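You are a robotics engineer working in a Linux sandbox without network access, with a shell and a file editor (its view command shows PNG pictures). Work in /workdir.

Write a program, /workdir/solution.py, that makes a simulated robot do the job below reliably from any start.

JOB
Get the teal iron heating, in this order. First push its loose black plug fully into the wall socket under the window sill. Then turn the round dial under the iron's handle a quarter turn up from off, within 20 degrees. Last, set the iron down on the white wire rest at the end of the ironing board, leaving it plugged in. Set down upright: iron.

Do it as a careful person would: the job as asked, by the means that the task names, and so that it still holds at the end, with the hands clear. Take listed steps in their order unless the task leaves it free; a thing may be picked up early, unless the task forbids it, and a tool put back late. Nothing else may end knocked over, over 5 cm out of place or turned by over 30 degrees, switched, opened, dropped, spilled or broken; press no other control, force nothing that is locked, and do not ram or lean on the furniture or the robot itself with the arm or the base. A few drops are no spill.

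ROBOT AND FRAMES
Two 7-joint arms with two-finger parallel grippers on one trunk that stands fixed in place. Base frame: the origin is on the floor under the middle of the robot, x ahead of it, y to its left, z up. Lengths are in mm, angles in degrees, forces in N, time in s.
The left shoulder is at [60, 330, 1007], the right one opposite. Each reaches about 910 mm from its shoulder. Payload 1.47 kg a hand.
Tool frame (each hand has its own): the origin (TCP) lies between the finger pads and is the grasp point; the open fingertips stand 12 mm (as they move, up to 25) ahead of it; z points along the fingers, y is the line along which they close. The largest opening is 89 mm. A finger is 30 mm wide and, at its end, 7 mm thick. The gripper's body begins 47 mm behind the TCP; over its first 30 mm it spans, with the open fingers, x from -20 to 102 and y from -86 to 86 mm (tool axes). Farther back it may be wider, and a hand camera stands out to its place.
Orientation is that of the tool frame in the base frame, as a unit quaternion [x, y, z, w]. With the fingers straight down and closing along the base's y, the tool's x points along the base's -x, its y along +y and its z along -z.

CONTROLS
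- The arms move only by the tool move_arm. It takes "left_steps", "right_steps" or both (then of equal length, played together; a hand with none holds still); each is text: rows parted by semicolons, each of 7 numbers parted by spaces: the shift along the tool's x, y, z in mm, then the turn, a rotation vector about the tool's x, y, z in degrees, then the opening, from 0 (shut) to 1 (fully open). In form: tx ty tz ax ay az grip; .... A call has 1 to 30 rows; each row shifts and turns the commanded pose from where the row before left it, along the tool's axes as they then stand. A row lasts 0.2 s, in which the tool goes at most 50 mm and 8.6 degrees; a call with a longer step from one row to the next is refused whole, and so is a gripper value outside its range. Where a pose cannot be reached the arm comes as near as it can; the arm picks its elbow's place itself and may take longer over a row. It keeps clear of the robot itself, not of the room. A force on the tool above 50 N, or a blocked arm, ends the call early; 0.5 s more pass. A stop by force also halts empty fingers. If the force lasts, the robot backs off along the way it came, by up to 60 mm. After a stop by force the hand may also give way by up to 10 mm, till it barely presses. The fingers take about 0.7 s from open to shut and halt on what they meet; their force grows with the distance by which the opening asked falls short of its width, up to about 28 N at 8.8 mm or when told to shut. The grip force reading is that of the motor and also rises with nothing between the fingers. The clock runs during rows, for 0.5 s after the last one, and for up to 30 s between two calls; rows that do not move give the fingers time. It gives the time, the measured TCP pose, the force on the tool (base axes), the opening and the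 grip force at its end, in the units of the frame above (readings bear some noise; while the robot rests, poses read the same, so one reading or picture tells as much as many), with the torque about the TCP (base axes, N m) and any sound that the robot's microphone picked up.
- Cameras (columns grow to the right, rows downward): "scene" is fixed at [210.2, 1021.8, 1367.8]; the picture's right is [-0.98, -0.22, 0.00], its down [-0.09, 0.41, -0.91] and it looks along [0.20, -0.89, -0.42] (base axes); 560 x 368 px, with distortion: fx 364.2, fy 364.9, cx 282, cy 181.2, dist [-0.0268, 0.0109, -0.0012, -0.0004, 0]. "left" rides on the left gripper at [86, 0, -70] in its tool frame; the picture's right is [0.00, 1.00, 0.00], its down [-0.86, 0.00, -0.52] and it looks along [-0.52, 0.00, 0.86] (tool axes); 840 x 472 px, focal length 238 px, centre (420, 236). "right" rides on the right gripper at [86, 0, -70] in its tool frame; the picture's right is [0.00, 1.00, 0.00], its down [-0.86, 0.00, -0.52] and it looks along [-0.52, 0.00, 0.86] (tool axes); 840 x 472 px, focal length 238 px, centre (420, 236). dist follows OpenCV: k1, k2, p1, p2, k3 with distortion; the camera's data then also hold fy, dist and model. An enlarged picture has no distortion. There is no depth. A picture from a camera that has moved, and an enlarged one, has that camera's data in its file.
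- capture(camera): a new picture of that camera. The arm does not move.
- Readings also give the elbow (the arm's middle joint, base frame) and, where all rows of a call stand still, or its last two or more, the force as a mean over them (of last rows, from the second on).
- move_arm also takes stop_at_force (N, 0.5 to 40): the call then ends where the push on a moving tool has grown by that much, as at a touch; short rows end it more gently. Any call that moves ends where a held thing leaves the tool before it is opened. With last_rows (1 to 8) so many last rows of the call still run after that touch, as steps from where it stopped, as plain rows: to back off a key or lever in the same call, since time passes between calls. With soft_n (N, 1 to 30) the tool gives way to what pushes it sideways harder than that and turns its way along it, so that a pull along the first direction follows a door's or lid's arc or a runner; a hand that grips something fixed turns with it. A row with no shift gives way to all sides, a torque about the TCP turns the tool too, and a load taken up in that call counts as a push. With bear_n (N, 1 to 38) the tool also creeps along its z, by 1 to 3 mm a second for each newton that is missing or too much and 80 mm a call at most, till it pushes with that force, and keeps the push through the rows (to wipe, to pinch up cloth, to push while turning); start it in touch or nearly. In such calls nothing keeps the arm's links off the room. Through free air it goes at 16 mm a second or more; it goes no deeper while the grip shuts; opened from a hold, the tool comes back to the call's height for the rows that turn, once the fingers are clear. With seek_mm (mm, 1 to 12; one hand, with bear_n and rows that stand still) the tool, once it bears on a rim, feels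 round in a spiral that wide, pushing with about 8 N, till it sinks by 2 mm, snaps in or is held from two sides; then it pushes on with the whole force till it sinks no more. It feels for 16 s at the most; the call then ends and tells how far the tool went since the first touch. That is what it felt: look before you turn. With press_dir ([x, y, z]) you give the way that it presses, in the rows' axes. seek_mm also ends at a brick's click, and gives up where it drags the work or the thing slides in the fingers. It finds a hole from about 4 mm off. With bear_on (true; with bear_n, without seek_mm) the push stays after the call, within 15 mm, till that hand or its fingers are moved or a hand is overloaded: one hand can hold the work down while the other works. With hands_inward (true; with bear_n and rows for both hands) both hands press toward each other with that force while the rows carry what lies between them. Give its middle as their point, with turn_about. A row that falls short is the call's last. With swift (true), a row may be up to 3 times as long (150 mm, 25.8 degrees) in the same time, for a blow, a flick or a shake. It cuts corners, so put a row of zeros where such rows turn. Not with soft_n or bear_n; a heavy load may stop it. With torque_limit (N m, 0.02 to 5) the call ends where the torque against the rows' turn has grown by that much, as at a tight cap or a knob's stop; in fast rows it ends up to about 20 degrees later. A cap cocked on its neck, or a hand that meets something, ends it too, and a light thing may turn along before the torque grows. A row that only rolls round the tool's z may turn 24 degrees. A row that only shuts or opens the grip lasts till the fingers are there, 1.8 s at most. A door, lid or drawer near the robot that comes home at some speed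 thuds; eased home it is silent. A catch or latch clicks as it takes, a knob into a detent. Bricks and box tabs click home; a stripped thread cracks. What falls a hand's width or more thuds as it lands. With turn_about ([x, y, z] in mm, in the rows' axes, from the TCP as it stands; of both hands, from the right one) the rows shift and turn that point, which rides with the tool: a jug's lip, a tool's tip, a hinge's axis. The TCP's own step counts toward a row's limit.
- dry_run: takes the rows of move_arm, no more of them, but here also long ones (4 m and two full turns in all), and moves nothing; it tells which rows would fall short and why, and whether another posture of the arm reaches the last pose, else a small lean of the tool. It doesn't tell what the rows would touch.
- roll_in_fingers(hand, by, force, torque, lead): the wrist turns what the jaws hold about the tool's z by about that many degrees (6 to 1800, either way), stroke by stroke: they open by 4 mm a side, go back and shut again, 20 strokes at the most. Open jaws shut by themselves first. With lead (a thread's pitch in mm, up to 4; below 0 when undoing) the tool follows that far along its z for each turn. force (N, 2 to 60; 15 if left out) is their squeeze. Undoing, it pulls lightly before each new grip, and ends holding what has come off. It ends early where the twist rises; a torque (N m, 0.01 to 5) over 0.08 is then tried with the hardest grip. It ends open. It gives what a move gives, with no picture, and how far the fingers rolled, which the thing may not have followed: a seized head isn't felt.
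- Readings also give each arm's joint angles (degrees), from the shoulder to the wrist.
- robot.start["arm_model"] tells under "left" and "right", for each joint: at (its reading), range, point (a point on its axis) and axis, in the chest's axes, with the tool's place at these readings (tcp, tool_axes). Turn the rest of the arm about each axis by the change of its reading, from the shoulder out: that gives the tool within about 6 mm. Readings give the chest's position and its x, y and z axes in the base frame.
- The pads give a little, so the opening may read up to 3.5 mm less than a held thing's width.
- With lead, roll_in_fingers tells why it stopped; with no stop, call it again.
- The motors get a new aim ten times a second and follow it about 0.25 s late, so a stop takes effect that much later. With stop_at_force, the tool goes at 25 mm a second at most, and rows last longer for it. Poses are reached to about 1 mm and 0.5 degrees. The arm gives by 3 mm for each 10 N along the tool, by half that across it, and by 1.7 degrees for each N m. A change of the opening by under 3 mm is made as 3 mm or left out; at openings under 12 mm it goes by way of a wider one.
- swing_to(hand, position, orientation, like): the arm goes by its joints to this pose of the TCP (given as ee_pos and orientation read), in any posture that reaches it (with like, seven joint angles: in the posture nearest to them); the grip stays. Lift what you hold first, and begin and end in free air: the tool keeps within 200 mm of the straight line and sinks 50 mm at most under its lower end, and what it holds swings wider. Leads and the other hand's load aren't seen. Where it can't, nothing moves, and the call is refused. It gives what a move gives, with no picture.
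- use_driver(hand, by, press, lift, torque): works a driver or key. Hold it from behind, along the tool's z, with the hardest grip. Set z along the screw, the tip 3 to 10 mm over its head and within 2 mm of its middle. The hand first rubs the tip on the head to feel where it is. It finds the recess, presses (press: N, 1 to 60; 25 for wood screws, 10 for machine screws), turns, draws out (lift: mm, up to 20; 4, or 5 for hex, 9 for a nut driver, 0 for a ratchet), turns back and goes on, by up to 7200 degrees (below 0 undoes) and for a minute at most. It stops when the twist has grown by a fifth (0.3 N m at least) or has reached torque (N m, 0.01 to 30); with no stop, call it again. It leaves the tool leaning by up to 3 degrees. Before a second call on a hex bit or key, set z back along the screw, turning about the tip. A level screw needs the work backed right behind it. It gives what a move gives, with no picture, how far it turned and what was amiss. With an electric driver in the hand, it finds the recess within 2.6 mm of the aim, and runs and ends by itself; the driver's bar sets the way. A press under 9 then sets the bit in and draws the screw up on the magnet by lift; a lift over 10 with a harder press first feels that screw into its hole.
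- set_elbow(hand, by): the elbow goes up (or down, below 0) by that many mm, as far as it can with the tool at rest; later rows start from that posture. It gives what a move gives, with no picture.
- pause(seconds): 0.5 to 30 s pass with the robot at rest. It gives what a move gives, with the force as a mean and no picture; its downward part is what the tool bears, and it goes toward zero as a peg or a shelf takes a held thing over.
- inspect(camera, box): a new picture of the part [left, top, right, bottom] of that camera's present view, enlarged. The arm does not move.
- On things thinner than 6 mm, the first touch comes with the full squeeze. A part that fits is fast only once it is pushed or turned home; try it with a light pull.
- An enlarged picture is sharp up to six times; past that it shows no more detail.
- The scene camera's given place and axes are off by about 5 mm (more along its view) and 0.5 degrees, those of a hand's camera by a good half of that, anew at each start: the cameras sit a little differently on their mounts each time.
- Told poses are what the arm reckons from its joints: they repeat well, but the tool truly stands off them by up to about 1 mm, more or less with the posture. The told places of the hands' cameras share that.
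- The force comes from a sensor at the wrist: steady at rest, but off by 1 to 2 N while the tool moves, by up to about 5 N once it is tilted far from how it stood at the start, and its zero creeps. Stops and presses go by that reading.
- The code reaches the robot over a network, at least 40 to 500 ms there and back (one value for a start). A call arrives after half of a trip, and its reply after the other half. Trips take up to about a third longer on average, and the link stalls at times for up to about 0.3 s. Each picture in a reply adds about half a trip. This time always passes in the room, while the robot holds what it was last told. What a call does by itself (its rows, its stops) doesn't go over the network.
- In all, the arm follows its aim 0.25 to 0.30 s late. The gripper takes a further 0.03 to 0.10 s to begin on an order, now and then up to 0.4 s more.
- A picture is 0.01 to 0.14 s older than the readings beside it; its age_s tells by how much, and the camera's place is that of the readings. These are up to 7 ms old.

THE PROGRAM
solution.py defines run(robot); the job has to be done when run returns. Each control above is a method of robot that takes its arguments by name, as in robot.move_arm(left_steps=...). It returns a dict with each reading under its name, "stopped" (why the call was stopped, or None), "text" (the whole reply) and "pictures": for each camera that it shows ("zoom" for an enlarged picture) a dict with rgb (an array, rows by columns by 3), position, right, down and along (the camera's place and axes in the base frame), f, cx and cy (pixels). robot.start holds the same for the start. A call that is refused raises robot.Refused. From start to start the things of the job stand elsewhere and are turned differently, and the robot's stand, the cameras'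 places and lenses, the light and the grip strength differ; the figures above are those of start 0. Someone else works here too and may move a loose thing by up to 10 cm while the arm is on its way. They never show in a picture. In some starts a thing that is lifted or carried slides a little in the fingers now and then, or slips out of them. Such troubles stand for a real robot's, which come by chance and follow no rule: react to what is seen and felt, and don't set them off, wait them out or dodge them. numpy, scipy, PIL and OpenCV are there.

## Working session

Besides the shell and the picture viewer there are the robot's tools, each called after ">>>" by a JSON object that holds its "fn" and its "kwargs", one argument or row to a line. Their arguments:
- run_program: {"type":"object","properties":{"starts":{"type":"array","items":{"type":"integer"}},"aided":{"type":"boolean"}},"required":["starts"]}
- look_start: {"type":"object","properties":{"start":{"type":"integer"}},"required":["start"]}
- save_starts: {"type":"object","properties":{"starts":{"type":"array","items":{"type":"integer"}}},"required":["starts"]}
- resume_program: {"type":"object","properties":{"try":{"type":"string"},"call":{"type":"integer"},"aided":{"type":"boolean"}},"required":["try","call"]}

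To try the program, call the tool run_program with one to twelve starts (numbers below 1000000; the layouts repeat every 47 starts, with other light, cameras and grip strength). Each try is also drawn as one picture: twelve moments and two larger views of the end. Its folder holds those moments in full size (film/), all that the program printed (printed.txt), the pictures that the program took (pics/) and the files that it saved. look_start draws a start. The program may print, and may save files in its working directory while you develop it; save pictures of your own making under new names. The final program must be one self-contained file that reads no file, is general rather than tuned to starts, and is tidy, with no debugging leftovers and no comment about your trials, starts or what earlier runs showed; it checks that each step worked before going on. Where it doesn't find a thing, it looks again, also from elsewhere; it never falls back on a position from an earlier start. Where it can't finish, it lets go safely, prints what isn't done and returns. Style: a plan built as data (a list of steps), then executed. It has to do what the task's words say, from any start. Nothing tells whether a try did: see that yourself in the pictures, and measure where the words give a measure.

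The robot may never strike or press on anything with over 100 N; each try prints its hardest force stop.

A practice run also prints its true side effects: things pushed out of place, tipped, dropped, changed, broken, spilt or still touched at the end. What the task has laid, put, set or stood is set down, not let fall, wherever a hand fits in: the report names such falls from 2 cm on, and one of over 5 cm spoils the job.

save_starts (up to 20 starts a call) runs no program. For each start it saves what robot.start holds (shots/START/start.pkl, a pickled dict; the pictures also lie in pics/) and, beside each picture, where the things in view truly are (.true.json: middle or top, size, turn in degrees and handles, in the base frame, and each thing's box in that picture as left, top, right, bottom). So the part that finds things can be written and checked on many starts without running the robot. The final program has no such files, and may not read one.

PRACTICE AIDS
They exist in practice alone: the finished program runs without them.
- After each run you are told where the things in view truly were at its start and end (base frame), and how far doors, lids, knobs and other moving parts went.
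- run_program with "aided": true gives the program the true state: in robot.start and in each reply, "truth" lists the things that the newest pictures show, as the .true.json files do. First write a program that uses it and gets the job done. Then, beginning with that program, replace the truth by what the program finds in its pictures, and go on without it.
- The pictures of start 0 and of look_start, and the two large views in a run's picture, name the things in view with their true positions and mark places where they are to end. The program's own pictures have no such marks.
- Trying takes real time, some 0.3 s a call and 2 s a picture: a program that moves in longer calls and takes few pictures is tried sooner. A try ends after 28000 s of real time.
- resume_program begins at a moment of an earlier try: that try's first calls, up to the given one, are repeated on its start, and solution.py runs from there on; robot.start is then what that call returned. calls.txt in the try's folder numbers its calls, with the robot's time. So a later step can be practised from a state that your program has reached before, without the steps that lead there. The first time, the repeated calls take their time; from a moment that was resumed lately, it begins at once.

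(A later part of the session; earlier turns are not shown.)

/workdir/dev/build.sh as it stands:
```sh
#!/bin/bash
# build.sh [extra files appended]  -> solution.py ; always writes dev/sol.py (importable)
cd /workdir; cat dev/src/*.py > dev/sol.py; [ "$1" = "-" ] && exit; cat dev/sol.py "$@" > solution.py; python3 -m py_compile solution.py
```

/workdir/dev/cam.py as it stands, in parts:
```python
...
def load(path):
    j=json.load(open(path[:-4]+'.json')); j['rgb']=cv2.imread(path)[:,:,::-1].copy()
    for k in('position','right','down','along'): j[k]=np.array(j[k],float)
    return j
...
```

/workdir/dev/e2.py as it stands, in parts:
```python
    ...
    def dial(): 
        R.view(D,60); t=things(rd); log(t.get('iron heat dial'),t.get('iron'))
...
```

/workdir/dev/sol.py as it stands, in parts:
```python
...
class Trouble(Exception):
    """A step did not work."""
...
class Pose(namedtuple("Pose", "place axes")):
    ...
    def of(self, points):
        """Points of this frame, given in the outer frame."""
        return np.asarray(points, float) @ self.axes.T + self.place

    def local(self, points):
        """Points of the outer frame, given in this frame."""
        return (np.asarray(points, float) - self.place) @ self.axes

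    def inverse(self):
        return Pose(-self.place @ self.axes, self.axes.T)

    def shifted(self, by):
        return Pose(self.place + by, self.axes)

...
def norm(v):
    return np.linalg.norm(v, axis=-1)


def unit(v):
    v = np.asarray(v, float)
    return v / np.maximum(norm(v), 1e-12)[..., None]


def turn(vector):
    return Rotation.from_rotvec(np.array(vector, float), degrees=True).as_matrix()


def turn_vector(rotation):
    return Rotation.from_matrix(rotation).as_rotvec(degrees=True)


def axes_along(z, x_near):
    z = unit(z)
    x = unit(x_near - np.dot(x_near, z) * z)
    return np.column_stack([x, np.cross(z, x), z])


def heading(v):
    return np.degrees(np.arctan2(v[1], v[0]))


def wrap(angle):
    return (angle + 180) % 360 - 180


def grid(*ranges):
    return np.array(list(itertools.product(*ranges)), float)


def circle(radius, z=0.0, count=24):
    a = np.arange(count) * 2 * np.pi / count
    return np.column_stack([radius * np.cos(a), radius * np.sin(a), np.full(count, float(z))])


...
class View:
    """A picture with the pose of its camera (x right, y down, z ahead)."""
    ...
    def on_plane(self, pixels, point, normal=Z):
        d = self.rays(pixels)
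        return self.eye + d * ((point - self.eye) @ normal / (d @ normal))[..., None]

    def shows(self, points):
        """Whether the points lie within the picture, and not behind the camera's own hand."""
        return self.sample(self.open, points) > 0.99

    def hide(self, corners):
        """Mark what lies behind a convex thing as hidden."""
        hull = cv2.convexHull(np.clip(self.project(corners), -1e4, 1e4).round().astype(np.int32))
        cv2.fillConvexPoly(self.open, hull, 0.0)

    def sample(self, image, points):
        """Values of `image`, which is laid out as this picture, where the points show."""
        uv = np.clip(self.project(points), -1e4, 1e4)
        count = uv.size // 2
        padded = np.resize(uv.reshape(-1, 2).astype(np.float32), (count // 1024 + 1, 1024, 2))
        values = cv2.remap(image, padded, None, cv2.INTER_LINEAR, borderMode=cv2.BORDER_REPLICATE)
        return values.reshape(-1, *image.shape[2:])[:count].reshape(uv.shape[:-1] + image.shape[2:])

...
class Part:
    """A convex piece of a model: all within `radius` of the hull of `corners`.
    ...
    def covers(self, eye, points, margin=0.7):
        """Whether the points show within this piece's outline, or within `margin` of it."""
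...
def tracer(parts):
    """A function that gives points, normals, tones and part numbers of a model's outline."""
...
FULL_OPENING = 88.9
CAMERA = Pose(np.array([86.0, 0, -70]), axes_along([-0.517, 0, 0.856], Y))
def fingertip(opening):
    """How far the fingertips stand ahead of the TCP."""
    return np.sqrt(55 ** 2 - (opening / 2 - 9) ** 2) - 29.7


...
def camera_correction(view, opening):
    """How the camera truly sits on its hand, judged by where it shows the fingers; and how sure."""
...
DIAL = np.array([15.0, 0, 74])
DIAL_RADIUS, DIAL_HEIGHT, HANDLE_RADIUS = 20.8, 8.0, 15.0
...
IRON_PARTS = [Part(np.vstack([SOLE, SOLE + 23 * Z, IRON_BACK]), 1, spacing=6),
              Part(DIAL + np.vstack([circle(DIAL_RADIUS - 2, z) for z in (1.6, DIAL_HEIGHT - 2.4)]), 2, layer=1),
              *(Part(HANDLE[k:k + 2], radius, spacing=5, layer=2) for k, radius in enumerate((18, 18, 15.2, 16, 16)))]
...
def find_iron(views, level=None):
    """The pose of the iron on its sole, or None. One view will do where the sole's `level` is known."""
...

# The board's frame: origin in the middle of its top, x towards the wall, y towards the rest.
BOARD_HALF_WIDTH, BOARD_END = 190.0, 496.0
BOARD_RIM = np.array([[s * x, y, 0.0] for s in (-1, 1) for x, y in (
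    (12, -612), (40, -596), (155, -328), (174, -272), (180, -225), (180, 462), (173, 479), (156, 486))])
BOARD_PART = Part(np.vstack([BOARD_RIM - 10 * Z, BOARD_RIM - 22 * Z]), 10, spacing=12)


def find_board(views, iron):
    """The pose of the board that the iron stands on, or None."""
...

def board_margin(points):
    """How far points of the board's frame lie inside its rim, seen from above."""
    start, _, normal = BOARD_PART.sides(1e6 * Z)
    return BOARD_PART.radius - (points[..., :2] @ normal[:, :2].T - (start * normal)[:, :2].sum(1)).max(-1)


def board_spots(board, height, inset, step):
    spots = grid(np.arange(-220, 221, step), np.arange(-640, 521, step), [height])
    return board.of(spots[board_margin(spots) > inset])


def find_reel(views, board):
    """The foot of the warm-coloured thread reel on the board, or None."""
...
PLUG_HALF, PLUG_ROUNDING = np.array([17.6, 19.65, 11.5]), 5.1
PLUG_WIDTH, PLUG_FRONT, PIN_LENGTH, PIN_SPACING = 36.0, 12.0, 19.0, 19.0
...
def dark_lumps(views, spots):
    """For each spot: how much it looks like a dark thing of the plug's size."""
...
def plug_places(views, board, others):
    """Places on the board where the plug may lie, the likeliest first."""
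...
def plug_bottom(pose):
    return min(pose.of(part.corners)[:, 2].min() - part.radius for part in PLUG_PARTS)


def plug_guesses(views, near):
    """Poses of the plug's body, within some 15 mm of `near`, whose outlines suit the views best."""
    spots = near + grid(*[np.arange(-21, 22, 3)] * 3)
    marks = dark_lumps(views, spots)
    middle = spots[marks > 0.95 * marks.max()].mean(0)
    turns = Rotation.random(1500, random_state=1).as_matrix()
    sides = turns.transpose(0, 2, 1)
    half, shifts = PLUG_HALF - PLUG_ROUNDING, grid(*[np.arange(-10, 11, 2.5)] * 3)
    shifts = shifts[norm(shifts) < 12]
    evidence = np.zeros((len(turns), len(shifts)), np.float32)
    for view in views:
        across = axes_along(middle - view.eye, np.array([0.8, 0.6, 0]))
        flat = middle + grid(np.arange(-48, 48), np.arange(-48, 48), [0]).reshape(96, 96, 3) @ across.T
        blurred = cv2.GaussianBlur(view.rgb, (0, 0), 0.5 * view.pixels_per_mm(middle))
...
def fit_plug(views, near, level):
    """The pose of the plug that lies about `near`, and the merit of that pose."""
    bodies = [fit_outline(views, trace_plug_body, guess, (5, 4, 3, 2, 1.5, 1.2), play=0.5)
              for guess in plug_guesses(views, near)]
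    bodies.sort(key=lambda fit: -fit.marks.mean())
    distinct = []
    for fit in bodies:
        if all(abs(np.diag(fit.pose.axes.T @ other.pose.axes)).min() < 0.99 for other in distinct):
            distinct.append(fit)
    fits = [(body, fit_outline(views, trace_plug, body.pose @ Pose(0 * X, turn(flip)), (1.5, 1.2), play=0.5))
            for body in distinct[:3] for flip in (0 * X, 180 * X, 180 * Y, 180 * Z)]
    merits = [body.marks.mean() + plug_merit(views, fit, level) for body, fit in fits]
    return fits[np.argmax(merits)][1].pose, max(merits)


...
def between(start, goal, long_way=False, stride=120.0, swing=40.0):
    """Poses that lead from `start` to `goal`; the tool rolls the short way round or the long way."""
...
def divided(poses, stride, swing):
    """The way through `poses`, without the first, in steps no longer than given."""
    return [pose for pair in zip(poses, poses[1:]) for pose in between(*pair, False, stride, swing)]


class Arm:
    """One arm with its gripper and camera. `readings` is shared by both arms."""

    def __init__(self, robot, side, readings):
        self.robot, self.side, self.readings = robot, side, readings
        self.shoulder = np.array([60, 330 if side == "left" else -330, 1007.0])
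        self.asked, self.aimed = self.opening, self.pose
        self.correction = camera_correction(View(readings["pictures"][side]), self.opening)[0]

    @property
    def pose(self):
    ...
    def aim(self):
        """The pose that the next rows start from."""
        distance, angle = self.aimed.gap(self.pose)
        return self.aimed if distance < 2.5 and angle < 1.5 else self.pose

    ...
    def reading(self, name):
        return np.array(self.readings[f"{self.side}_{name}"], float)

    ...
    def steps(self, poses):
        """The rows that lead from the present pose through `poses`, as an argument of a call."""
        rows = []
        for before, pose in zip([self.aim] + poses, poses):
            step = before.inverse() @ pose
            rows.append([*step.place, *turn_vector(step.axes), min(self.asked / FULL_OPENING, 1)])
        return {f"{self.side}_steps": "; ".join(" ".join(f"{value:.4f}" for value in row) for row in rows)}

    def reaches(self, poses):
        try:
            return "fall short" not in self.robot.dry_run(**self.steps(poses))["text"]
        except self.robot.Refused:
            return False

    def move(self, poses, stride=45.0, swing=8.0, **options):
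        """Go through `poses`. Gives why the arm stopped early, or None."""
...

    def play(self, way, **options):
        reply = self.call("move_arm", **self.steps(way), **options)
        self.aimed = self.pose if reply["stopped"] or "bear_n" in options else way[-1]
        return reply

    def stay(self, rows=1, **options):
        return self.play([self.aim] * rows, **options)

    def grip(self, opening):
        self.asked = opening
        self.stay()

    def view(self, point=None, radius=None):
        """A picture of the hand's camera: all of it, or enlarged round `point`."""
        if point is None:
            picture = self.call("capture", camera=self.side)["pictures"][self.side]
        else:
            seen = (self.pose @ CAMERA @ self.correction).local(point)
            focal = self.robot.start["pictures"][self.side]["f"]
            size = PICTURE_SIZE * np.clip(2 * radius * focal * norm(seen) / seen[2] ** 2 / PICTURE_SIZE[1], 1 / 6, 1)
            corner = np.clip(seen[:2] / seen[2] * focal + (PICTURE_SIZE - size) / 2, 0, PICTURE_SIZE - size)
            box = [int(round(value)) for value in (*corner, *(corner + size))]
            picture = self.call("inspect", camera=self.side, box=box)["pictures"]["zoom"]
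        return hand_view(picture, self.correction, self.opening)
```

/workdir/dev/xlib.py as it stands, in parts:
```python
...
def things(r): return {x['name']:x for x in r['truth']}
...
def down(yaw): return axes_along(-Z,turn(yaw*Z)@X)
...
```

View /workdir/dev/v/a.png

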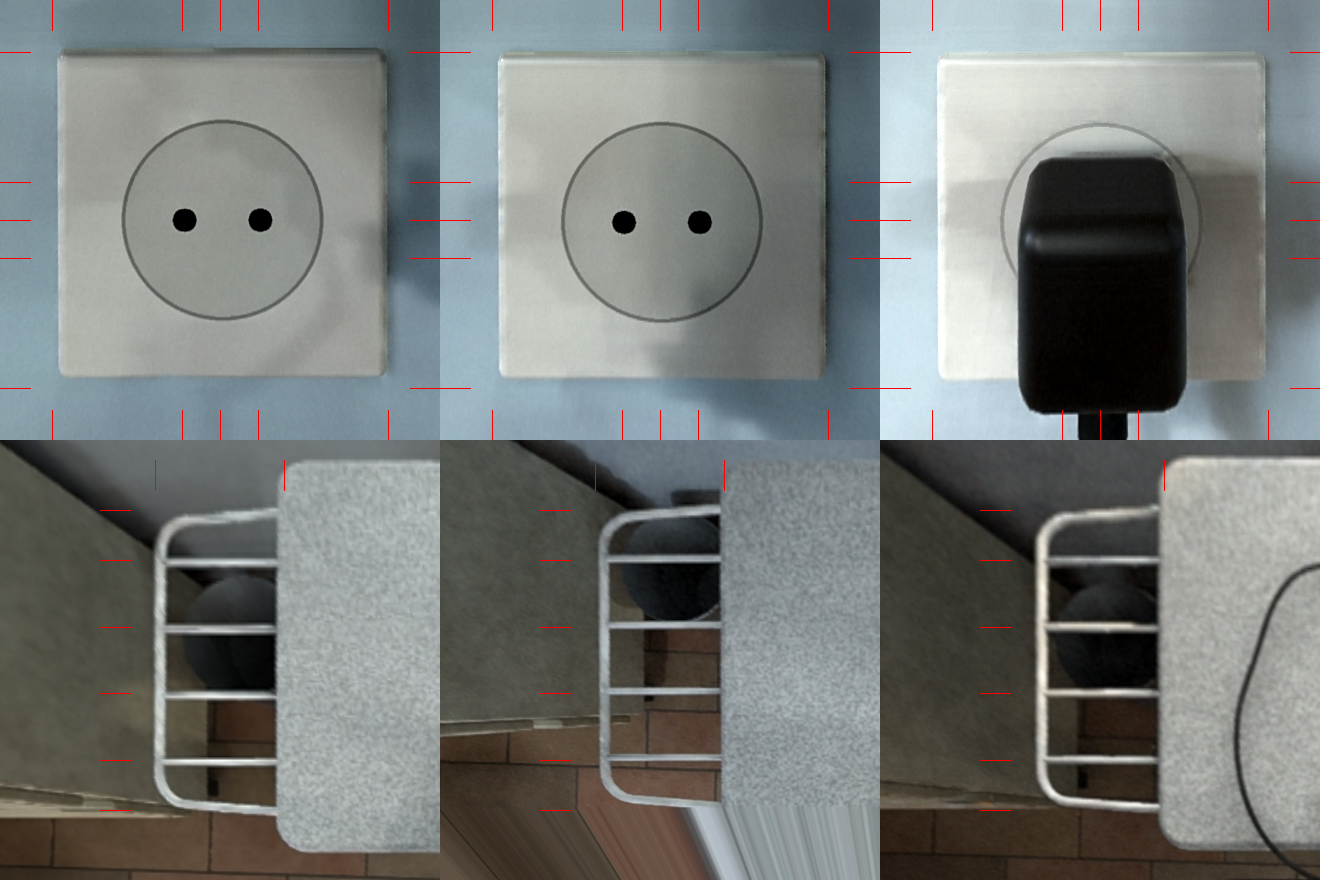

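```bash
cd /workdir; python3 - <<'E'
p='/workdir/dev/src/10_geom.py'; s=open(p).read()
s=s.replace('''    return Rotation.from_rotvec(np.array(vector, float), degrees=True).as_matrix()''','''    return cv2.Rodrigues(np.radians(np.array(vector, float)))[0]''')
s=s.replace('''def heading(v):''','''def facing_down(camera_heading):
    return axes_along(-Z, turn(camera_heading * Z) @ X)


def heading(v):''')
s=s.replace('''def grid(*ranges):''','''def box_distance(points, low, high):
    outside = np.maximum(np.subtract(low, points), np.subtract(points, high))
    return norm(np.maximum(outside, 0)) + np.minimum(outside.max(-1), 0)


def grid(*ranges):''')
open(p,'w').write(s)

p='/workdir/dev/src/40_find.py'; s=open(p).read()
s=s.replace('''# The board's frame:''','''def iron_distance(iron, points):
    points = iron.local(points)
    return np.minimum(box_distance(points, [-133, -57, 0], [142, 57, 70]),
                      box_distance(points, [-88, -20, 0], [140, 20, 152]))


def dial_angle(views, iron):
    """How far the dial's white pointer stands clockwise from off, which is towards the nose; or None."""
    angles = np.arange(0, 360, 2)
    spokes = DIAL + DIAL_HEIGHT * Z + np.arange(9, 18, 1.5)[:, None, None] * circle(1, count=len(angles)) * [-1, 1, 1]
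    marks = []
    for view in views:
        hidden = ~view.shows(iron.of(spokes))
        for part in IRON_PARTS[2:]:
            hidden |= part.covers(iron.local(view.eye), spokes.reshape(-1, 3), 3).reshape(hidden.shape)
        white = np.log(view.sample(view.smooth[..., 0], iron.of(spokes)) + 25)
        white = ndimage.maximum_filter1d(white, 3, axis=1, mode="wrap")
        ridge = white - np.maximum(np.roll(white, 11, 1), np.roll(white, -11, 1))
        marks.append(np.where(hidden.mean(0) > 0.3, np.nan, np.sort(ridge, 0)[:4].mean(0)))
    marks = ndimage.gaussian_filter1d(np.nansum(marks, 0) / np.maximum(np.isfinite(marks).sum(0), 1), 1.5, mode="wrap")
    return wrap(angles[marks.argmax()] - 135) + 135 if marks.max() > 0.15 else None


# The board's frame:''')
s=s.replace('''BOARD_PART = Part(np.vstack([BOARD_RIM - 10 * Z, BOARD_RIM - 22 * Z]), 10, spacing=12)
''','''BOARD_PART = Part(np.vstack([BOARD_RIM - 10 * Z, BOARD_RIM - 22 * Z]), 10, spacing=12, layer=1)
REST = np.array([0.0, 564, -19])
REST_PARTS = [Part([[-115, 619, -23.5], [115, 619, -23.5]], 4.5, -1, 6),
              *(Part([[x, 500, -22], [x, 612, -22]], 3, -1, 6) for x in (-100, -33.3, 33.3, 100))]
''')
s=s.replace('''def board_margin(points):''','''def fit_rest(views, board):
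    """The board's pose as the wires of its rest show it, or None."""
    fit = fit_outline(views, tracer([BOARD_PART] + REST_PARTS), board, (8, 5, 3, 2, 2), (6, 6, 2, 0.01, 0.01, 0.3))
    wires = fit.marks[fit.parts > 0]
    return fit.pose if len(wires) > 40 and wires.mean() > 0.3 else None


def board_margin(points):''')
s=s.replace('''def plug_guesses(views, near):
    """Poses of the plug's body, within some 15 mm of `near`, whose outlines suit the views best."""
    spots = near + grid(*[np.arange(-21, 22, 3)] * 3)
    marks = dark_lumps(views, spots)
    middle = spots[marks > 0.95 * marks.max()].mean(0)
''','''def plug_guesses(views, middle):
    """Poses of the plug's body, within 12 mm of `middle`, whose outlines suit the views best."""
''')
s=s.replace('''    bodies = [fit_outline(views, trace_plug_body, guess, (5, 4, 3, 2, 1.5, 1.2), play=0.5)
              for guess in plug_guesses(views, near)]
    bodies.sort(key=lambda fit: -fit.marks.mean())
    distinct = []
''','''    spots = near + grid(*[np.arange(-24, 25, 3)] * 3)
    marks = dark_lumps(views, spots)
    middle, bodies, distinct = spots[marks >= marks.max() - 0.02].mean(0), [], []
    for _ in range(2):
        bodies += [fit_outline(views, trace_plug_body, guess, (5, 4, 3, 2, 1.5, 1.2), play=0.5)
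                   for guess in plug_guesses(views, middle)]
        bodies.sort(key=lambda fit: -fit.marks.mean())
        middle = bodies[0].pose.place
''')
s+='''def fit_held_plug(view, expected):
    """The pose of the plug between the fingers, where it may have slid or swung from `expected`; or None."""
    def fit_from(y, z, pitch):
        guess = expected @ Pose(np.array([0.0, y, z]), turn(pitch * X))
        return fit_outline([view], trace_plug, guess, (3, 2, 1.5, 1.2, 1), (0.7, 2, 2, 3, 0.7, 0.7))

    fit = fit_from(0, 0, 0)
    if fit.marks.mean() < 0.6:
        fits = [fit_from(*guess) for guess in grid([-10, -5, 0, 5, 10], [-10, -5, 0, 5], [-14, 0, 14])]
        fit = max([fit] + fits, key=lambda fit: fit.marks.mean() - 0.003 * sum(fit.pose.gap(expected)))
    return fit.pose if fit.marks.mean() > 0.3 else None


# The socket's frame: origin on its face between the holes, y up and z out of the wall.
PLATE_HALF = 41.0
HOLES = np.array([[-PIN_SPACING / 2, 0, 0], [PIN_SPACING / 2, 0, 0]])
SOCKET_PARTS = [Part(grid([-1, 1], [-1, 1], [0, 1]) * [PLATE_HALF - 1, PLATE_HALF - 1, -1] - 2.5 * Z, 1, spacing=4),
                Part(circle(25.3, count=48), 0.1, 1, 4, layer=1),
                *(Part(hole + circle(2.9), 0.1, 1, 1, layer=2) for hole in HOLES)]
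trace_socket = tracer(SOCKET_PARTS)
SEATED = Pose(PLUG_FRONT * Z, np.eye(3))


def socket_places(views, board):
    """Poses on a wall behind the board at which the views show two holes in a plate, the likeliest first."""
    axes, first = axes_along(-board.axes[:, 0], -board.axes[:, 1]), views[0]
    specks = cv2.morphologyEx(np.log(first.smooth.mean(2) + 20), cv2.MORPH_BLACKHAT, np.ones((7, 7))) * first.open
    peaks = np.argwhere((specks == ndimage.maximum_filter(specks, 5)) & (specks > 0.1))
    pixels = peaks[np.argsort(-specks[tuple(peaks.T)])[:400], ::-1]
    places = np.vstack([first.on_plane(pixels, board.of(depth * X), axes[:, 2]) for depth in range(220, 900, 3)])
    places = places[first.pose.local(places)[:, 2] > 0] - axes @ HOLES[0]
    face = np.vstack([circle(18, count=10), circle(33, count=12), [0 * X]])
    marks = np.full(len(places), np.inf)
    for view in views:
        shade = np.log(view.smooth.mean(2) + 20)
        holes, around = (view.sample(shade, places[:, None] + points @ axes.T) for points in (HOLES, face))
        marks = np.minimum(marks, (around.min(1) - holes.max(1) - around.std(1)) * view.shows(places))
    found = []
    while len(places) and marks.max() > 0.04 and len(found) < 3:
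        found.append(Pose(places[marks.argmax()], axes))
        marks[norm(places - found[-1].place) < 60] = 0
    return found


def fit_socket(views, guess, spread):
    """The socket's pose, within about `spread` of `guess`, or None."""
    reaches = [reach for reach in (8, 5, 3) if reach <= 2 * spread] + [2, 1.2, 0.8]
    fit = fit_outline(views, trace_socket, guess, reaches, (spread, spread, spread, 0.01, 0.3, 0.01), play=0.4)
    return fit.pose if fit.marks.mean() > 0.35 else None


def socket_is_taken(views, socket):
    """Whether something dark covers the middle of the socket."""
    def shade(points):
        return np.median([view.sample(view.grey, socket.of(points)) for view in views])
    return shade(circle(5, PLUG_FRONT)) < 0.55 * shade(circle(36))


def hide_plug(view, plug):
    view.hide(plug.of(grid([-1, 1], [-1, 1], [-1, 1]) * (PLUG_HALF + 2)))
    view.hide(plug.of(grid([-13, 13], [-3, 3], [-PLUG_FRONT, -PLUG_FRONT - PIN_LENGTH - 1])))


def plug_gap(views, socket):
    """The socket's pose and how far the plug in it stands out from its face, or None."""
    fits = [fit_outline(views, trace_plug_body, socket @ SEATED.ahead(gap), (3, 2, 1.5, 1.2), (3, 3, 3, 2, 2, 2), play=0.4)
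            for gap in (0, 5, 10, 15)]
    plug = max(fits, key=lambda fit: fit.marks.mean())
    for view in views:
        view.hide(plug.pose.of(grid([-1, 1], [-1, 1], [-1, 1]) * (PLUG_HALF + 2)))
    socket = fit_socket(views, socket, 3)
    if socket is None or plug.marks.mean() < 0.35:
        return None
    return socket, socket.local(plug.pose.place)[2] - PLUG_FRONT


'''
open(p,'w').write(s)

p='/workdir/dev/src/50_arm.py'; s=open(p).read()
s=s.replace('''class Arm:''','''class Linkage:
    """An arm's joints, to foresee which postures a way asks for."""

    def __init__(self, model, chest):
        self.at, self.limits = np.array(model["at"]), np.array(model["range"]).T
        self.points, self.axes = chest + model["point"], unit(model["axis"])
        self.tool = Pose(chest + model["tcp"], np.array(model["tool_axes"]).T)

    def posed(self, angles):
        """The tool's pose, and a point and the axis of each joint."""
        frame, points, axes = Pose(0 * X, np.eye(3)), [], []
        for point, axis, change in zip(self.points, self.axes, angles - self.at):
            rotation = turn(change * axis)
            frame = frame @ Pose(point - rotation @ point, rotation)
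            points.append(frame.of(point))
            axes.append(frame.axes @ axis)
        return frame @ self.tool, np.array(points), np.array(axes)

    def follow(self, angles, poses):
        """How awkward it is to go through `poses` (inf if out of reach), and the elbow and wrist at each."""
        strain, joints = 0.0, []
        for pose in poses:
            for _ in range(10):
                tool, points, axes = self.posed(angles)
                miss = np.r_[pose.place - tool.place, 4 * turn_vector(pose.axes @ tool.axes.T)]
                if norm(miss) < 0.5:
                    break
                slopes = np.hstack([np.radians(np.cross(axes, tool.place - points)), 4 * axes])
                wanted = np.clip(angles * [1, 1, 0, 1, 1, 1, 1], self.limits[0] + 6, self.limits[1] - 6)
                urge = 4.0 * (wanted != angles)
                urge[2] = 0.02
                step = np.linalg.solve(slopes @ slopes.T + np.diag(urge + 0.1), slopes @ miss + urge * (wanted - angles))
                angles = np.clip(angles + step * min(1, 25 / abs(step).max()), *self.limits)
            if norm(miss) > 8:
                return np.inf, []
            strain = max(strain, 3 * max(abs(angles[2]) - 25, 0) + 3 * max(abs(angles[6]) - 155, 0) + 20 * norm(miss))
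            joints.append(points[[3, 5]])
        return strain, joints


class Arm:''')
s=s.replace('''        self.shoulder = np.array([60, 330 if side == "left" else -330, 1007.0])
''','''        self.linkage = Linkage(readings["arm_model"][side], np.array(readings["chest position"]))
        self.shoulder = self.linkage.points[0]
''')
s=s.replace('''        self.correction = camera_correction(View(readings["pictures"][side]), self.opening)[0]
''','''        self.correction = camera_correction(View(readings["pictures"][side]), self.opening)[0]
        self.first_view = hand_view(readings["pictures"][side], self.correction, self.opening)
''')
s=s.replace('''            focal = self.robot.start["pictures"][self.side]["f"]
''','''            focal = self.first_view.f
''')
s=s.replace('''    def reaches(self, poses):
        try:
            return "fall short" not in self.robot.dry_run(**self.steps(poses))["text"]
''','''    def foresee(self, poses):
        return self.linkage.follow(self.reading("joint angles"), poses)

    def reaches(self, poses):
        try:
            return "fall short" not in self.robot.dry_run(**self.steps(poses[:30]))["text"]
''')
s=s.replace('''    def view(self, point=None, radius=None):
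        """A picture of the hand's camera: all of it, or enlarged round `point`."""
''','''    def would_see(self, pose, points):
        """The share of `points` that the camera shows past the open fingers, with the tool at `pose`."""
        return self.first_view.shows(self.first_view.pose.of((pose @ CAMERA).local(points))).mean()

    def view(self, point=None, radius=None):
        """A picture of the hand's camera: all of it, or enlarged round `point`."""
        self.stay()
''')
open(p,'w').write(s)
E
cat > dev/src/60_room.py <<'E'
# ---------------------------------------------------------------- ways through the room

def hand_balls(opening):
    """Centres (in the tool's frame) and radii of balls that fill out the hand."""
    tip, y = fingertip(opening), opening / 2
    balls = [[x, y + 4, tip - 8, 8] for x in (-8, 8)]
    balls += [[0, y + 6, tip - 25, 16], [0, y + 16, tip - 48, 22], [0, 45, -68, 30], [0, 25, -105, 38],
              [0, 0, -145, 48], [0, 0, -195, 50], [0, 0, -245, 55],
              [92, 0, -80, 28], [55, 0, -85, 22], [-42, 0, -105, 24]]
    balls = np.array(balls, float)
    balls = np.vstack([balls, balls * [1, -1, 1, 1]])
    return balls[:, :3], balls[:, 3]


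class Room:
    """Where the things are, as far as they have been found."""

    def __init__(self):
        self.board = self.iron = self.reel = self.socket = None

    @property
    def level(self):
        return self.board.place[2]

    def loose_distance(self, points):
        """How far points are from the iron and the reel."""
        distance = iron_distance(self.iron, points)
        if self.reel is not None:
            distance = np.minimum(distance, box_distance(points - self.reel, [-15, -15, 0], [15, 15, 40]))
        return distance

    def distance(self, points):
        """How far points are from all that is known."""
        if self.board is None:
            return np.full(points.shape[:-1], np.inf)
        over = self.board.local(points)
        beside = np.maximum(-board_margin(over), 0)
        distance = np.minimum(np.where(beside > 0, np.hypot(beside, np.maximum(over[..., 2], 0)), over[..., 2]),
                              self.loose_distance(points))
        if self.socket is not None:
            before = self.socket.local(points)
            sill = box_distance(before, [-2000, 78, -100], [2000, 2000, 30])
            distance = np.minimum(distance, np.minimum(before[..., 2], sill))
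        return distance

    def clearance(self, poses, opening, joints=()):
        """The least gap that the hand, and the forearm between `joints`, leave at each pose."""
        centres, radii = hand_balls(opening)
        gaps = (self.distance(np.array([pose.of(centres) for pose in poses])) - radii).min(1)
        if len(joints):
            elbows, wrists = np.array(joints).transpose(1, 0, 2)
            forearms = elbows + np.linspace(0, 1, 6)[:, None, None] * (wrists - elbows)
            gaps = np.minimum(gaps, self.distance(forearms).min(0) - 55)
        return gaps

    def ways(self, arm, goal, then=()):
        """Clear ways to `goal` after which the arm can go on through `then`, each with its cost."""
        start, opening = arm.aim, max(arm.asked, arm.opening)
        needed = min(15, *(self.clearance([start, goal], opening) - 1))
        found = []
        for long_way in (False, True):
            for height in (0, self.level + 130, self.level + 260) if self.board else (0,):
                up, over = (pose.shifted(max(height - pose.place[2], 0) * Z) for pose in (start, goal))
                way = [up] * (up.gap(start)[0] > 1) + between(up, over, long_way) + [goal] * (over.gap(goal)[0] > 1)
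                if self.clearance(divided([start] + way, 25, 10), opening).min() < needed:
                    continue
                strain, joints = arm.foresee(way + divided([goal, *then], 120, 40))
                if joints and self.clearance(way, opening, joints[:len(way)]).min() >= min(needed, 0):
                    found.append((strain + sum(a.gap(b)[1] for a, b in zip([start] + way, way)) / 4, way))
                break
        return found

    def travel(self, arm, choices, **options):
        """Take the arm to the easiest of `choices`, each (goal, poses to follow, extra cost). Gives its number."""
        ways = [(cost + extra, number, way) for number, (goal, then, extra) in enumerate(choices)
                for cost, way in self.ways(arm, goal, then)]
        for _, number, way in sorted(ways, key=lambda entry: entry[0])[:6]:
            if arm.reaches(way + divided([way[-1], *choices[number][1]], 400, 90)):
                arm.go(way, **options)
                return number
        return None


def camera_poses(eye, target):
    """Tool poses, with the fingers more or less down, whose camera stands at `eye` and has `target` in view."""
    towards = target - eye
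    lean = max(np.degrees(np.arccos(-unit(towards)[2])) - 38, 0) * unit(np.cross(towards, Z))
    choices = [turn(lean) @ facing_down(heading(-towards) + roll) for roll in range(-105, 106, 35)]
    return [Pose(eye - axes @ CAMERA.place, axes) for axes in choices]


def ring(centre, bearings, distance, height):
    return [centre + distance * turn(bearing * Z) @ X + height * Z for bearing in bearings]


E
python3 - <<'E'
p='/workdir/dev/src/50_arm.py'; s=open(p).read()
s=s.replace('''    def play(self, way, **options):''','''    def go(self, poses, **options):
        """Go through `poses`, where nothing should be in the way."""
        stopped = self.move(poses, **options)
        distance, angle = self.pose.gap(poses[-1])
        if stopped or distance > 12 or angle > 6:
            raise Trouble(stopped or f"the {self.side} hand fell short")

    def play(self, way, **options):''')
open(p,'w').write(s)
E
cat > dev/src/70_job.py <<'E'
# ---------------------------------------------------------------- the job

INSERTION_PITCHES = (20, 15, 24)   # how far the tool leans down from the plug's pins as it plugs in
PLUG_GRASP_DEPTH = 20.5            # from the TCP to the plug's middle
PLUG_LYING_TILT = 30.0
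HANDLE_GRASP = np.array([10.0, 0, 129])
CARRY_HEIGHT = 18.0
QUARTER_TURN, STROKE = 90.0, 23.0


def plug_hold(pitch, camera_side):
    """The tool's pose in the plug's frame, with the fingers closing along the row of pins."""
    axes = turn(-pitch * X) @ axes_along(-Z, camera_side * Y)
    return Pose(0 * X, axes).ahead(-PLUG_GRASP_DEPTH)


def seated_tool(socket, hold):
    """The tool's pose, camera uppermost, once the plug that it holds by `hold` is home."""
    poses = [socket @ SEATED @ Pose(0 * X, turn(roll * Z)) @ hold for roll in (0, 180)]
    return max(poses, key=lambda pose: pose.axes[2, 0])


def fit_to_insert(hold):
    """Whether this hold lets the plug go in, with the hand under the sill and over the board."""
    pitch = -np.sign(hold.axes[1, 0]) * np.degrees(np.arctan2(hold.axes[1, 2], -hold.axes[2, 2]))
    tip = hold.of(fingertip(PLUG_WIDTH) * Z)
    return 9 < pitch < 28 and -9 < tip[2] < 5 and abs(tip[1]) < 14


class Job:
    def __init__(self, robot):
        readings = dict(robot.start)
        self.left, self.right = self.arms = [Arm(robot, side, readings) for side in ("left", "right")]
        self.room = Room()
        self.overviews = [arm.first_view for arm in self.arms]
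        self.overviews_taken = 0
        self.busy = list(self.arms)    # the arms that are not parked
        self.plug_hold = None          # the arm that holds the plug, and its tool's pose in the plug's frame
        self.iron_hold = None          # the same for the iron
        self.gap = None                # how far the plug stands out of the socket, if it is in it
        self.dial = None

    # ---- moving and looking

    def travel(self, arm, goal, then=(), **options):
        if self.room.travel(arm, [(goal, then, 0)], **options) is None:
            raise Trouble(f"the {arm.side} hand finds no way")

    def raise_to(self, arm, place):
        choices = [(Pose(place, facing_down(way)), [], 0) for way in range(0, 360, 45)]
        if self.room.travel(arm, choices) is None:
            raise Trouble(f"the {arm.side} hand finds no way up")

    def park(self, arm):
        if arm in self.busy:
            arm.asked = FULL_OPENING
            self.raise_to(arm, arm.shoulder * [1, 1.3, 1] + [240, 0, 240])
            self.busy.remove(arm)

    def use(self, arm):
        """Make room for this arm."""
        self.park(self.left if arm is self.right else self.right)
        self.busy = [arm]

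    def nearest_arm(self, point):
        return min(self.arms, key=lambda arm: norm(point - arm.shoulder))

    def look(self, arm, target, radius, eyes, count, whole=False):
        """Pictures of what lies within `radius` of `target`, from the first `count` of `eyes` within reach."""
        self.use(arm)
        arm.asked, views = FULL_OPENING, []
        for eye in eyes:
            around = target + np.vstack([circle(share * radius, count=12) for share in (0.15, 0.4, 0.7)])
            shares = [(pose, arm.would_see(pose, around)) for pose in camera_poses(eye, target)]
            if self.room.travel(arm, [(pose, [], 400 * (1 - share)) for pose, share in shares if share > 0.8]) is not None:
                views.append(arm.view() if whole else arm.view(target, radius))
            if len(views) == count:
                return views
        raise Trouble(f"the {arm.side} hand finds too few places to look from")

    def overview(self):
        """Wide pictures of the board from both hands, from other places each time."""
        views, self.overviews = self.overviews, None
        if views is None:
            self.overviews_taken += 1
            ahead, aside, up = ((330, 150, 1280), (420, 220, 1250), (270, 190, 1330))[self.overviews_taken % 3]
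            for arm in sorted(self.arms, key=lambda arm: arm not in self.busy):
                arm.asked = FULL_OPENING
                side = np.sign(arm.shoulder[1])
                self.travel(arm, Pose(np.array([ahead, side * aside, up]), facing_down(180 + 15 * side)))
            self.busy = list(self.arms)
            views = [arm.view() for arm in self.arms]
        return views

    # ---- finding the way about

    def knows_room(self):
        return self.room.socket is not None

    def survey(self):
        room = self.room
        if room.board is None:
            views = self.overview()
            iron = find_iron(views)
            board = iron and find_board(views, iron)
            if board is None:
                raise Trouble("the iron on its board was not seen")
            room.iron, room.board = find_iron(views, board.place[2]) or iron, board
            room.reel = find_reel(views, board)
            self.overviews = views
        for arm, along in ((self.left, 80), (self.left, 330), (self.right, -250)):
            target = room.board.of([500, along, 20])
            eyes = [room.board.of([130, along + aside, 250]) for aside in (150, -50, 50, -150)]
            for guess in socket_places(self.look(arm, target, 100, eyes, 2, whole=True), room.board):
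                room.socket = fit_socket([arm.view(guess.place, 70)], guess, 8)
                if room.socket:
                    return
        raise Trouble("no socket was seen")

    # ---- the plug

    def plug_is_home(self):
        socket, self.gap = self.room.socket, None
        eyes = [socket.of([aside, 170, out]) for out, aside in ((210, -130), (230, 10), (260, -200), (300, -60))]
        views = self.look(self.left, socket.place, 60, eyes, 2)
        if socket_is_taken(views, socket):
            found = plug_gap(views, socket)
        else:
            socket = fit_socket(views, socket, 5)
            found = socket and (socket, None)
        if found is None:
            raise Trouble("the socket does not show clearly")
        self.room.socket, self.gap = found
        return self.gap is not None and self.gap < 1.5

    def plug_in(self):
        if self.gap is not None:
            return self.press_plug_home()
        plug = self.locate_plug()
        holds = [(plug_hold(side * pitch, side), 3 * abs(pitch - INSERTION_PITCHES[0]))
                 for side in (1, -1) for pitch in INSERTION_PITCHES]
        holds = [(hold, cost) for hold, cost in holds if self.can_insert(self.left, hold)]
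        if self.pick_plug(self.left, plug, holds):
            return self.insert_plug()
        holds = [(plug_hold(pitch, side), 0) for side in (1, -1) for pitch in range(-75, 121, 15)]
        if not any(self.pick_plug(arm, plug, holds) for arm in self.arms):
            raise Trouble("the plug lies out of reach")
        self.lay_plug()

    def can_insert(self, arm, hold):
        seated = seated_tool(self.room.socket, hold)
        return bool(self.room.ways(arm, self.before_socket(seated), [seated]))

    def before_socket(self, seated):
        return seated.shifted(self.room.socket.axes @ [0, 50, 120])

    def locate_plug(self):
        room = self.room
        for near in plug_places(self.overview(), room.board, room.loose_distance):
            arm = self.left if norm((near - self.left.shoulder)[:2]) < 690 else self.right
            bearings = heading(arm.shoulder - near) + np.array([70, 0, -70, 35, -35, 110, -110])
            views = self.look(arm, near, 55, ring(near, bearings, 190, 235), 3)
            plug, merit = fit_plug(views, near, room.level)
            if merit > 0.45:
                return plug
        raise Trouble("the plug was not seen")

    def pick_plug(self, arm, plug, holds):
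        """Take up the plug by the easiest of `holds`. False if the arm can manage none of them."""
        tilts = [np.degrees(np.arccos(-(plug @ hold).axes[2, 2])) for hold, _ in holds]
        holds = [(hold, cost + 2 * tilt) for (hold, cost), tilt in zip(holds, tilts)
                 if tilt < 65 and self.room.clearance([plug @ hold], PLUG_WIDTH + 12)[0] > 0]
        self.use(arm)
        arm.asked = PLUG_WIDTH + 12
        chosen = self.room.travel(arm, [((plug @ hold).ahead(-55), [plug @ hold, (plug @ hold).shifted(60 * Z)], cost)
                                        for hold, cost in holds])
        if chosen is None:
            return False
        hold = holds[chosen][0]
        seen = fit_outline([arm.view(plug.place, 45)], trace_plug, plug, (4, 3, 2, 1.5, 1.2), (3, 3, 3, 3, 3, 3))
        if seen.marks.mean() < 0.35 or max(seen.pose.gap(plug)) > 7:
            raise Trouble("the plug has moved")
        arm.go([(seen.pose @ hold).ahead(-35), seen.pose @ hold], stop_at_force=8)
        arm.grip(0)
        if abs(arm.opening - PLUG_WIDTH) > 2.5:
            raise Trouble("the fingers did not close on the plug")
        self.plug_hold = arm, hold
        arm.go([arm.aim.shifted(60 * Z)], stride=25)
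        self.see_held_plug()
        return True

    def see_held_plug(self, radius=45, beside=None):
        """Measure how the plug sits in the fingers. Gives the picture, which also shows `beside`."""
        arm, hold = self.plug_hold
        if arm.opening < PLUG_WIDTH - 10:
            raise Trouble("the plug slipped out")
        expected = arm.pose @ hold.inverse()
        view = arm.view(expected.place if beside is None else (expected.place + beside) / 2, radius)
        plug = fit_held_plug(view, expected)
        if plug is None:
            raise Trouble("the plug does not show clearly in the fingers")
        self.plug_hold = arm, plug.inverse() @ arm.pose
        hide_plug(view, plug)
        return view

    def lay_plug(self):
        """Lay the held plug, pins down, on a free part of the board, so that it can be taken up to be plugged in."""
        room, (arm, hold) = self.room, self.plug_hold
        plug = arm.pose @ hold.inverse()
        spots = board_spots(room.board, 30, 150, 30)
        spots = spots[room.loose_distance(spots) > 90]
        choices = []
        for spot in sorted(spots, key=lambda spot: norm(spot - plug.place * [0, 1, 1] - room.board.place * X))[:3]:
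            for yaw in range(0, 360, 30):
                laid = Pose(spot, turn(yaw * Z) @ turn(PLUG_LYING_TILT * X))
                laid = laid.shifted((room.level - plug_bottom(laid)) * Z)
                next_grasp = laid @ plug_hold(INSERTION_PITCHES[0], 1)
                costs = [cost for cost, _ in room.ways(self.left, next_grasp.ahead(-55), [next_grasp])]
                if costs and room.clearance([laid @ hold], PLUG_WIDTH + 12)[0] > 0:
                    choices.append(((laid @ hold).shifted(35 * Z), [laid @ hold], min(costs) + laid.gap(plug)[1]))
            if room.travel(arm, choices, stride=30) is not None:
                break
        else:
            raise Trouble("no place to lay the plug")
        arm.move([arm.aim.shifted(-45 * Z)], stop_at_force=3)
        arm.grip(PLUG_WIDTH + 14)
        self.plug_hold = None
        arm.go([arm.aim.ahead(-50)], stride=20)

    def insert_plug(self):
        room, arm = self.room, self.plug_hold[0]
        out = room.socket.axes[:, 2]
        seated = seated_tool(room.socket, self.plug_hold[1])
        self.travel(arm, self.before_socket(seated), [seated], stride=35)
        for standoff in (65, 32, 32, 32):
            if not fit_to_insert(self.plug_hold[1]):
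                raise Trouble("the plug has shifted too far in the fingers")
            arm.go([seated.shifted(standoff * out)], stride=25)
            view = self.see_held_plug(60, room.socket.place)
            room.socket = fit_socket([view], room.socket, 1.5) or room.socket
            aimed, seated = seated, seated_tool(room.socket, self.plug_hold[1])
            if standoff < 40 and max(aimed.gap(seated)) < 2:
                break
        arm.go([seated.shifted((PIN_LENGTH + 5) * out)], stride=10)
        arm.move([seated.shifted(8 * out)], stop_at_force=6)
        if (arm.pose.place - seated.place) @ out > PIN_LENGTH - 4:
            arm.stay(3, bear_n=20, seek_mm=6, press_dir=(-out @ arm.pose.axes).tolist())
        if (arm.pose.place - seated.place) @ out > PIN_LENGTH - 5:
            arm.go([arm.pose.shifted(30 * out)])
            raise Trouble("the pins did not find the holes")
        self.push_home(arm)
        arm.grip(PLUG_WIDTH + 16)
        self.plug_hold = None
        arm.go([arm.aim.shifted(50 * out), self.before_socket(arm.aim)], stride=25)

    def push_home(self, arm):
        """Push towards the wall until the plug snaps in or goes no farther."""
        inward = -self.room.socket.axes[:, 2]
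        for force in (34, 40, None):
            options = {"stop_at_force": force} if force else {}
            reply = arm.play(divided([arm.aim, arm.aim.shifted(30 * inward)], 1, 1), **options)
            if "snap" in reply["text"]:
                return

    def press_plug_home(self):
        """Push on the back of a plug that is only partly in, with the shut fingers."""
        arm, socket = self.left, self.room.socket
        self.use(arm)
        arm.asked = 0
        back = socket.of([0, 0, 2 * PLUG_FRONT + self.gap])
        axes = seated_tool(socket, plug_hold(INSERTION_PITCHES[1], 1)).axes
        touching = Pose(back - axes @ [10, 0, fingertip(0)], axes)
        self.travel(arm, self.before_socket(touching), [touching.shifted(-self.gap * socket.axes[:, 2])])
        arm.go([touching.shifted(8 * socket.axes[:, 2])], stride=25)
        self.push_home(arm)
        arm.go([self.before_socket(touching)], stride=25)

    # ---- the iron

    def locate_iron(self):
        """Find the iron anew. Gives the pictures of it, which also show its dial."""
        room = self.room
        for _ in range(3):
            middle = room.iron.of([5, 0, 75])
            bearings = heading(room.iron.axes[:, 0]) + np.array([90, -90, 60, -60, 120, -120])
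            views = self.look(self.nearest_arm(middle), middle, 170, ring(middle, bearings, 215, 190), 2)
            iron = find_iron(views)
            if iron is not None and max(iron.gap(room.iron)) < 25:
                room.iron = iron
                return views
            room.iron = iron or find_iron(self.overview()) or room.iron
        raise Trouble("the iron was not seen standing on its sole")

    def reach_over_iron(self, arm, choices):
        """Bring the open fingers over the handle by the easiest of `choices`, each (grasp, poses to follow, cost).

        Gives that choice's number and the iron as it stands there, or None if none is within reach.
        """
        room = self.room
        self.use(arm)
        height = room.iron.place[2] + 172 + fingertip(arm.asked)
        chosen = room.travel(arm, [(grasp.shifted((height - grasp.place[2]) * Z), [grasp, *then], cost)
                                   for grasp, then, cost in choices])
        if chosen is None:
            return None
        seen = fit_outline([arm.view()], trace_iron, room.iron, (5, 3, 2, 1.5), (1, 4, 0.5, 0.01, 0.01, 2))
        if seen.marks.mean() < 0.3 or max(seen.pose.gap(room.iron)) > 6:
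            raise Trouble("the iron has moved")
        return chosen, seen.pose

    def dial_is_set(self):
        views = self.locate_iron()
        self.dial = dial_angle(views, self.room.iron)
        if self.dial is None:
            raise Trouble("the dial's pointer was not seen")
        return abs(self.dial - QUARTER_TURN) < 10

    def turn_dial(self):
        """Straddle the handle, pinch the dial's rim and turn it in strokes that stay clear of the handle."""
        room, width = self.room, 2 * DIAL_RADIUS
        holds = [Pose(DIAL + (fingertip(width) + 2) * Z, facing_down(way)) for way in (0, 180)]
        choices = [(room.iron @ hold, [room.iron @ hold @ Pose(0 * X, turn(roll * Z)) for roll in (-15, 15)], cost)
                   for hold, cost in zip(holds, (0, 60))]
        for arm in sorted(self.arms, key=lambda arm: norm(room.iron.place - arm.shoulder)):
            arm.asked = width + 11
            reached = self.reach_over_iron(arm, choices)
            if reached:
                break
        else:
            raise Trouble("the dial is out of reach")
        grasp = reached[1] @ holds[reached[0]]
        above = grasp.shifted((arm.pose.place[2] - grasp.place[2]) * Z)
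        arm.move([above, grasp.shifted(-9 * Z)], stop_at_force=4)
        touch = arm.pose.place[2] - grasp.place[2]
        if touch > 4:
            raise Trouble("the fingers met something above the dial")
        grasp = grasp.shifted((max(touch, -7) + 3) * Z)
        remaining = QUARTER_TURN - self.dial
        strokes = int(np.ceil(abs(remaining) / STROKE - 0.1))
        before, after = (grasp @ Pose(0 * X, turn(way * remaining / strokes / 2 * Z)) for way in (-1, 1))
        for _ in range(strokes):
            arm.go([before], swing=6)
            arm.grip(width - 3.5)
            if arm.opening < width - 3:
                raise Trouble("the fingers missed the dial")
            arm.go([after], swing=4)
            arm.grip(width + 9)
        arm.go([grasp, above], stride=30)

    def iron_is_resting(self):
        def on_rest():
            off = abs(self.room.board.local(self.room.iron.place) - REST)
            return (off < [30, 16, 8]).all() and abs(self.room.iron.axes[:, 0] @ self.room.board.axes[:, 1]) < 0.2

        if on_rest() or self.dial is None:
            self.locate_iron()
        self.dial = None
        return on_rest()

    def carry_ways(self, goal, turned=1.0):
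        """Ways for the iron to `goal` (in the board's frame) that pass the reel, each with its cost.

        The nose is swung towards the wall by way of the side on which the cord runs to the socket.
        """
        room = self.room
        start = room.board.inverse() @ room.iron
        swing = -turned * ((heading(-start.axes[:, 0]) + 110) % 360 - 110)
        ways = []
        for lane, lift in itertools.product((60, 95, 0, -60, -95), (CARRY_HEIGHT, 50)):
            turning = np.array([lane, min(start.place[1] + 120, goal[1]), lift])
            shares = np.linspace(0, 1, int(abs(swing) / 25) + 2)
            way = [Pose((1 - share) * np.r_[start.place[:2], lift] + share * turning, turn(share * swing * Z) @ start.axes)
                   for share in shares]
            way += [Pose(np.array([x, y, lift]), way[-1].axes)
                    for x, y in ((lane, goal[1] - 130), goal[:2]) if y >= turning[1]]
            way = [room.board @ pose for pose in way]
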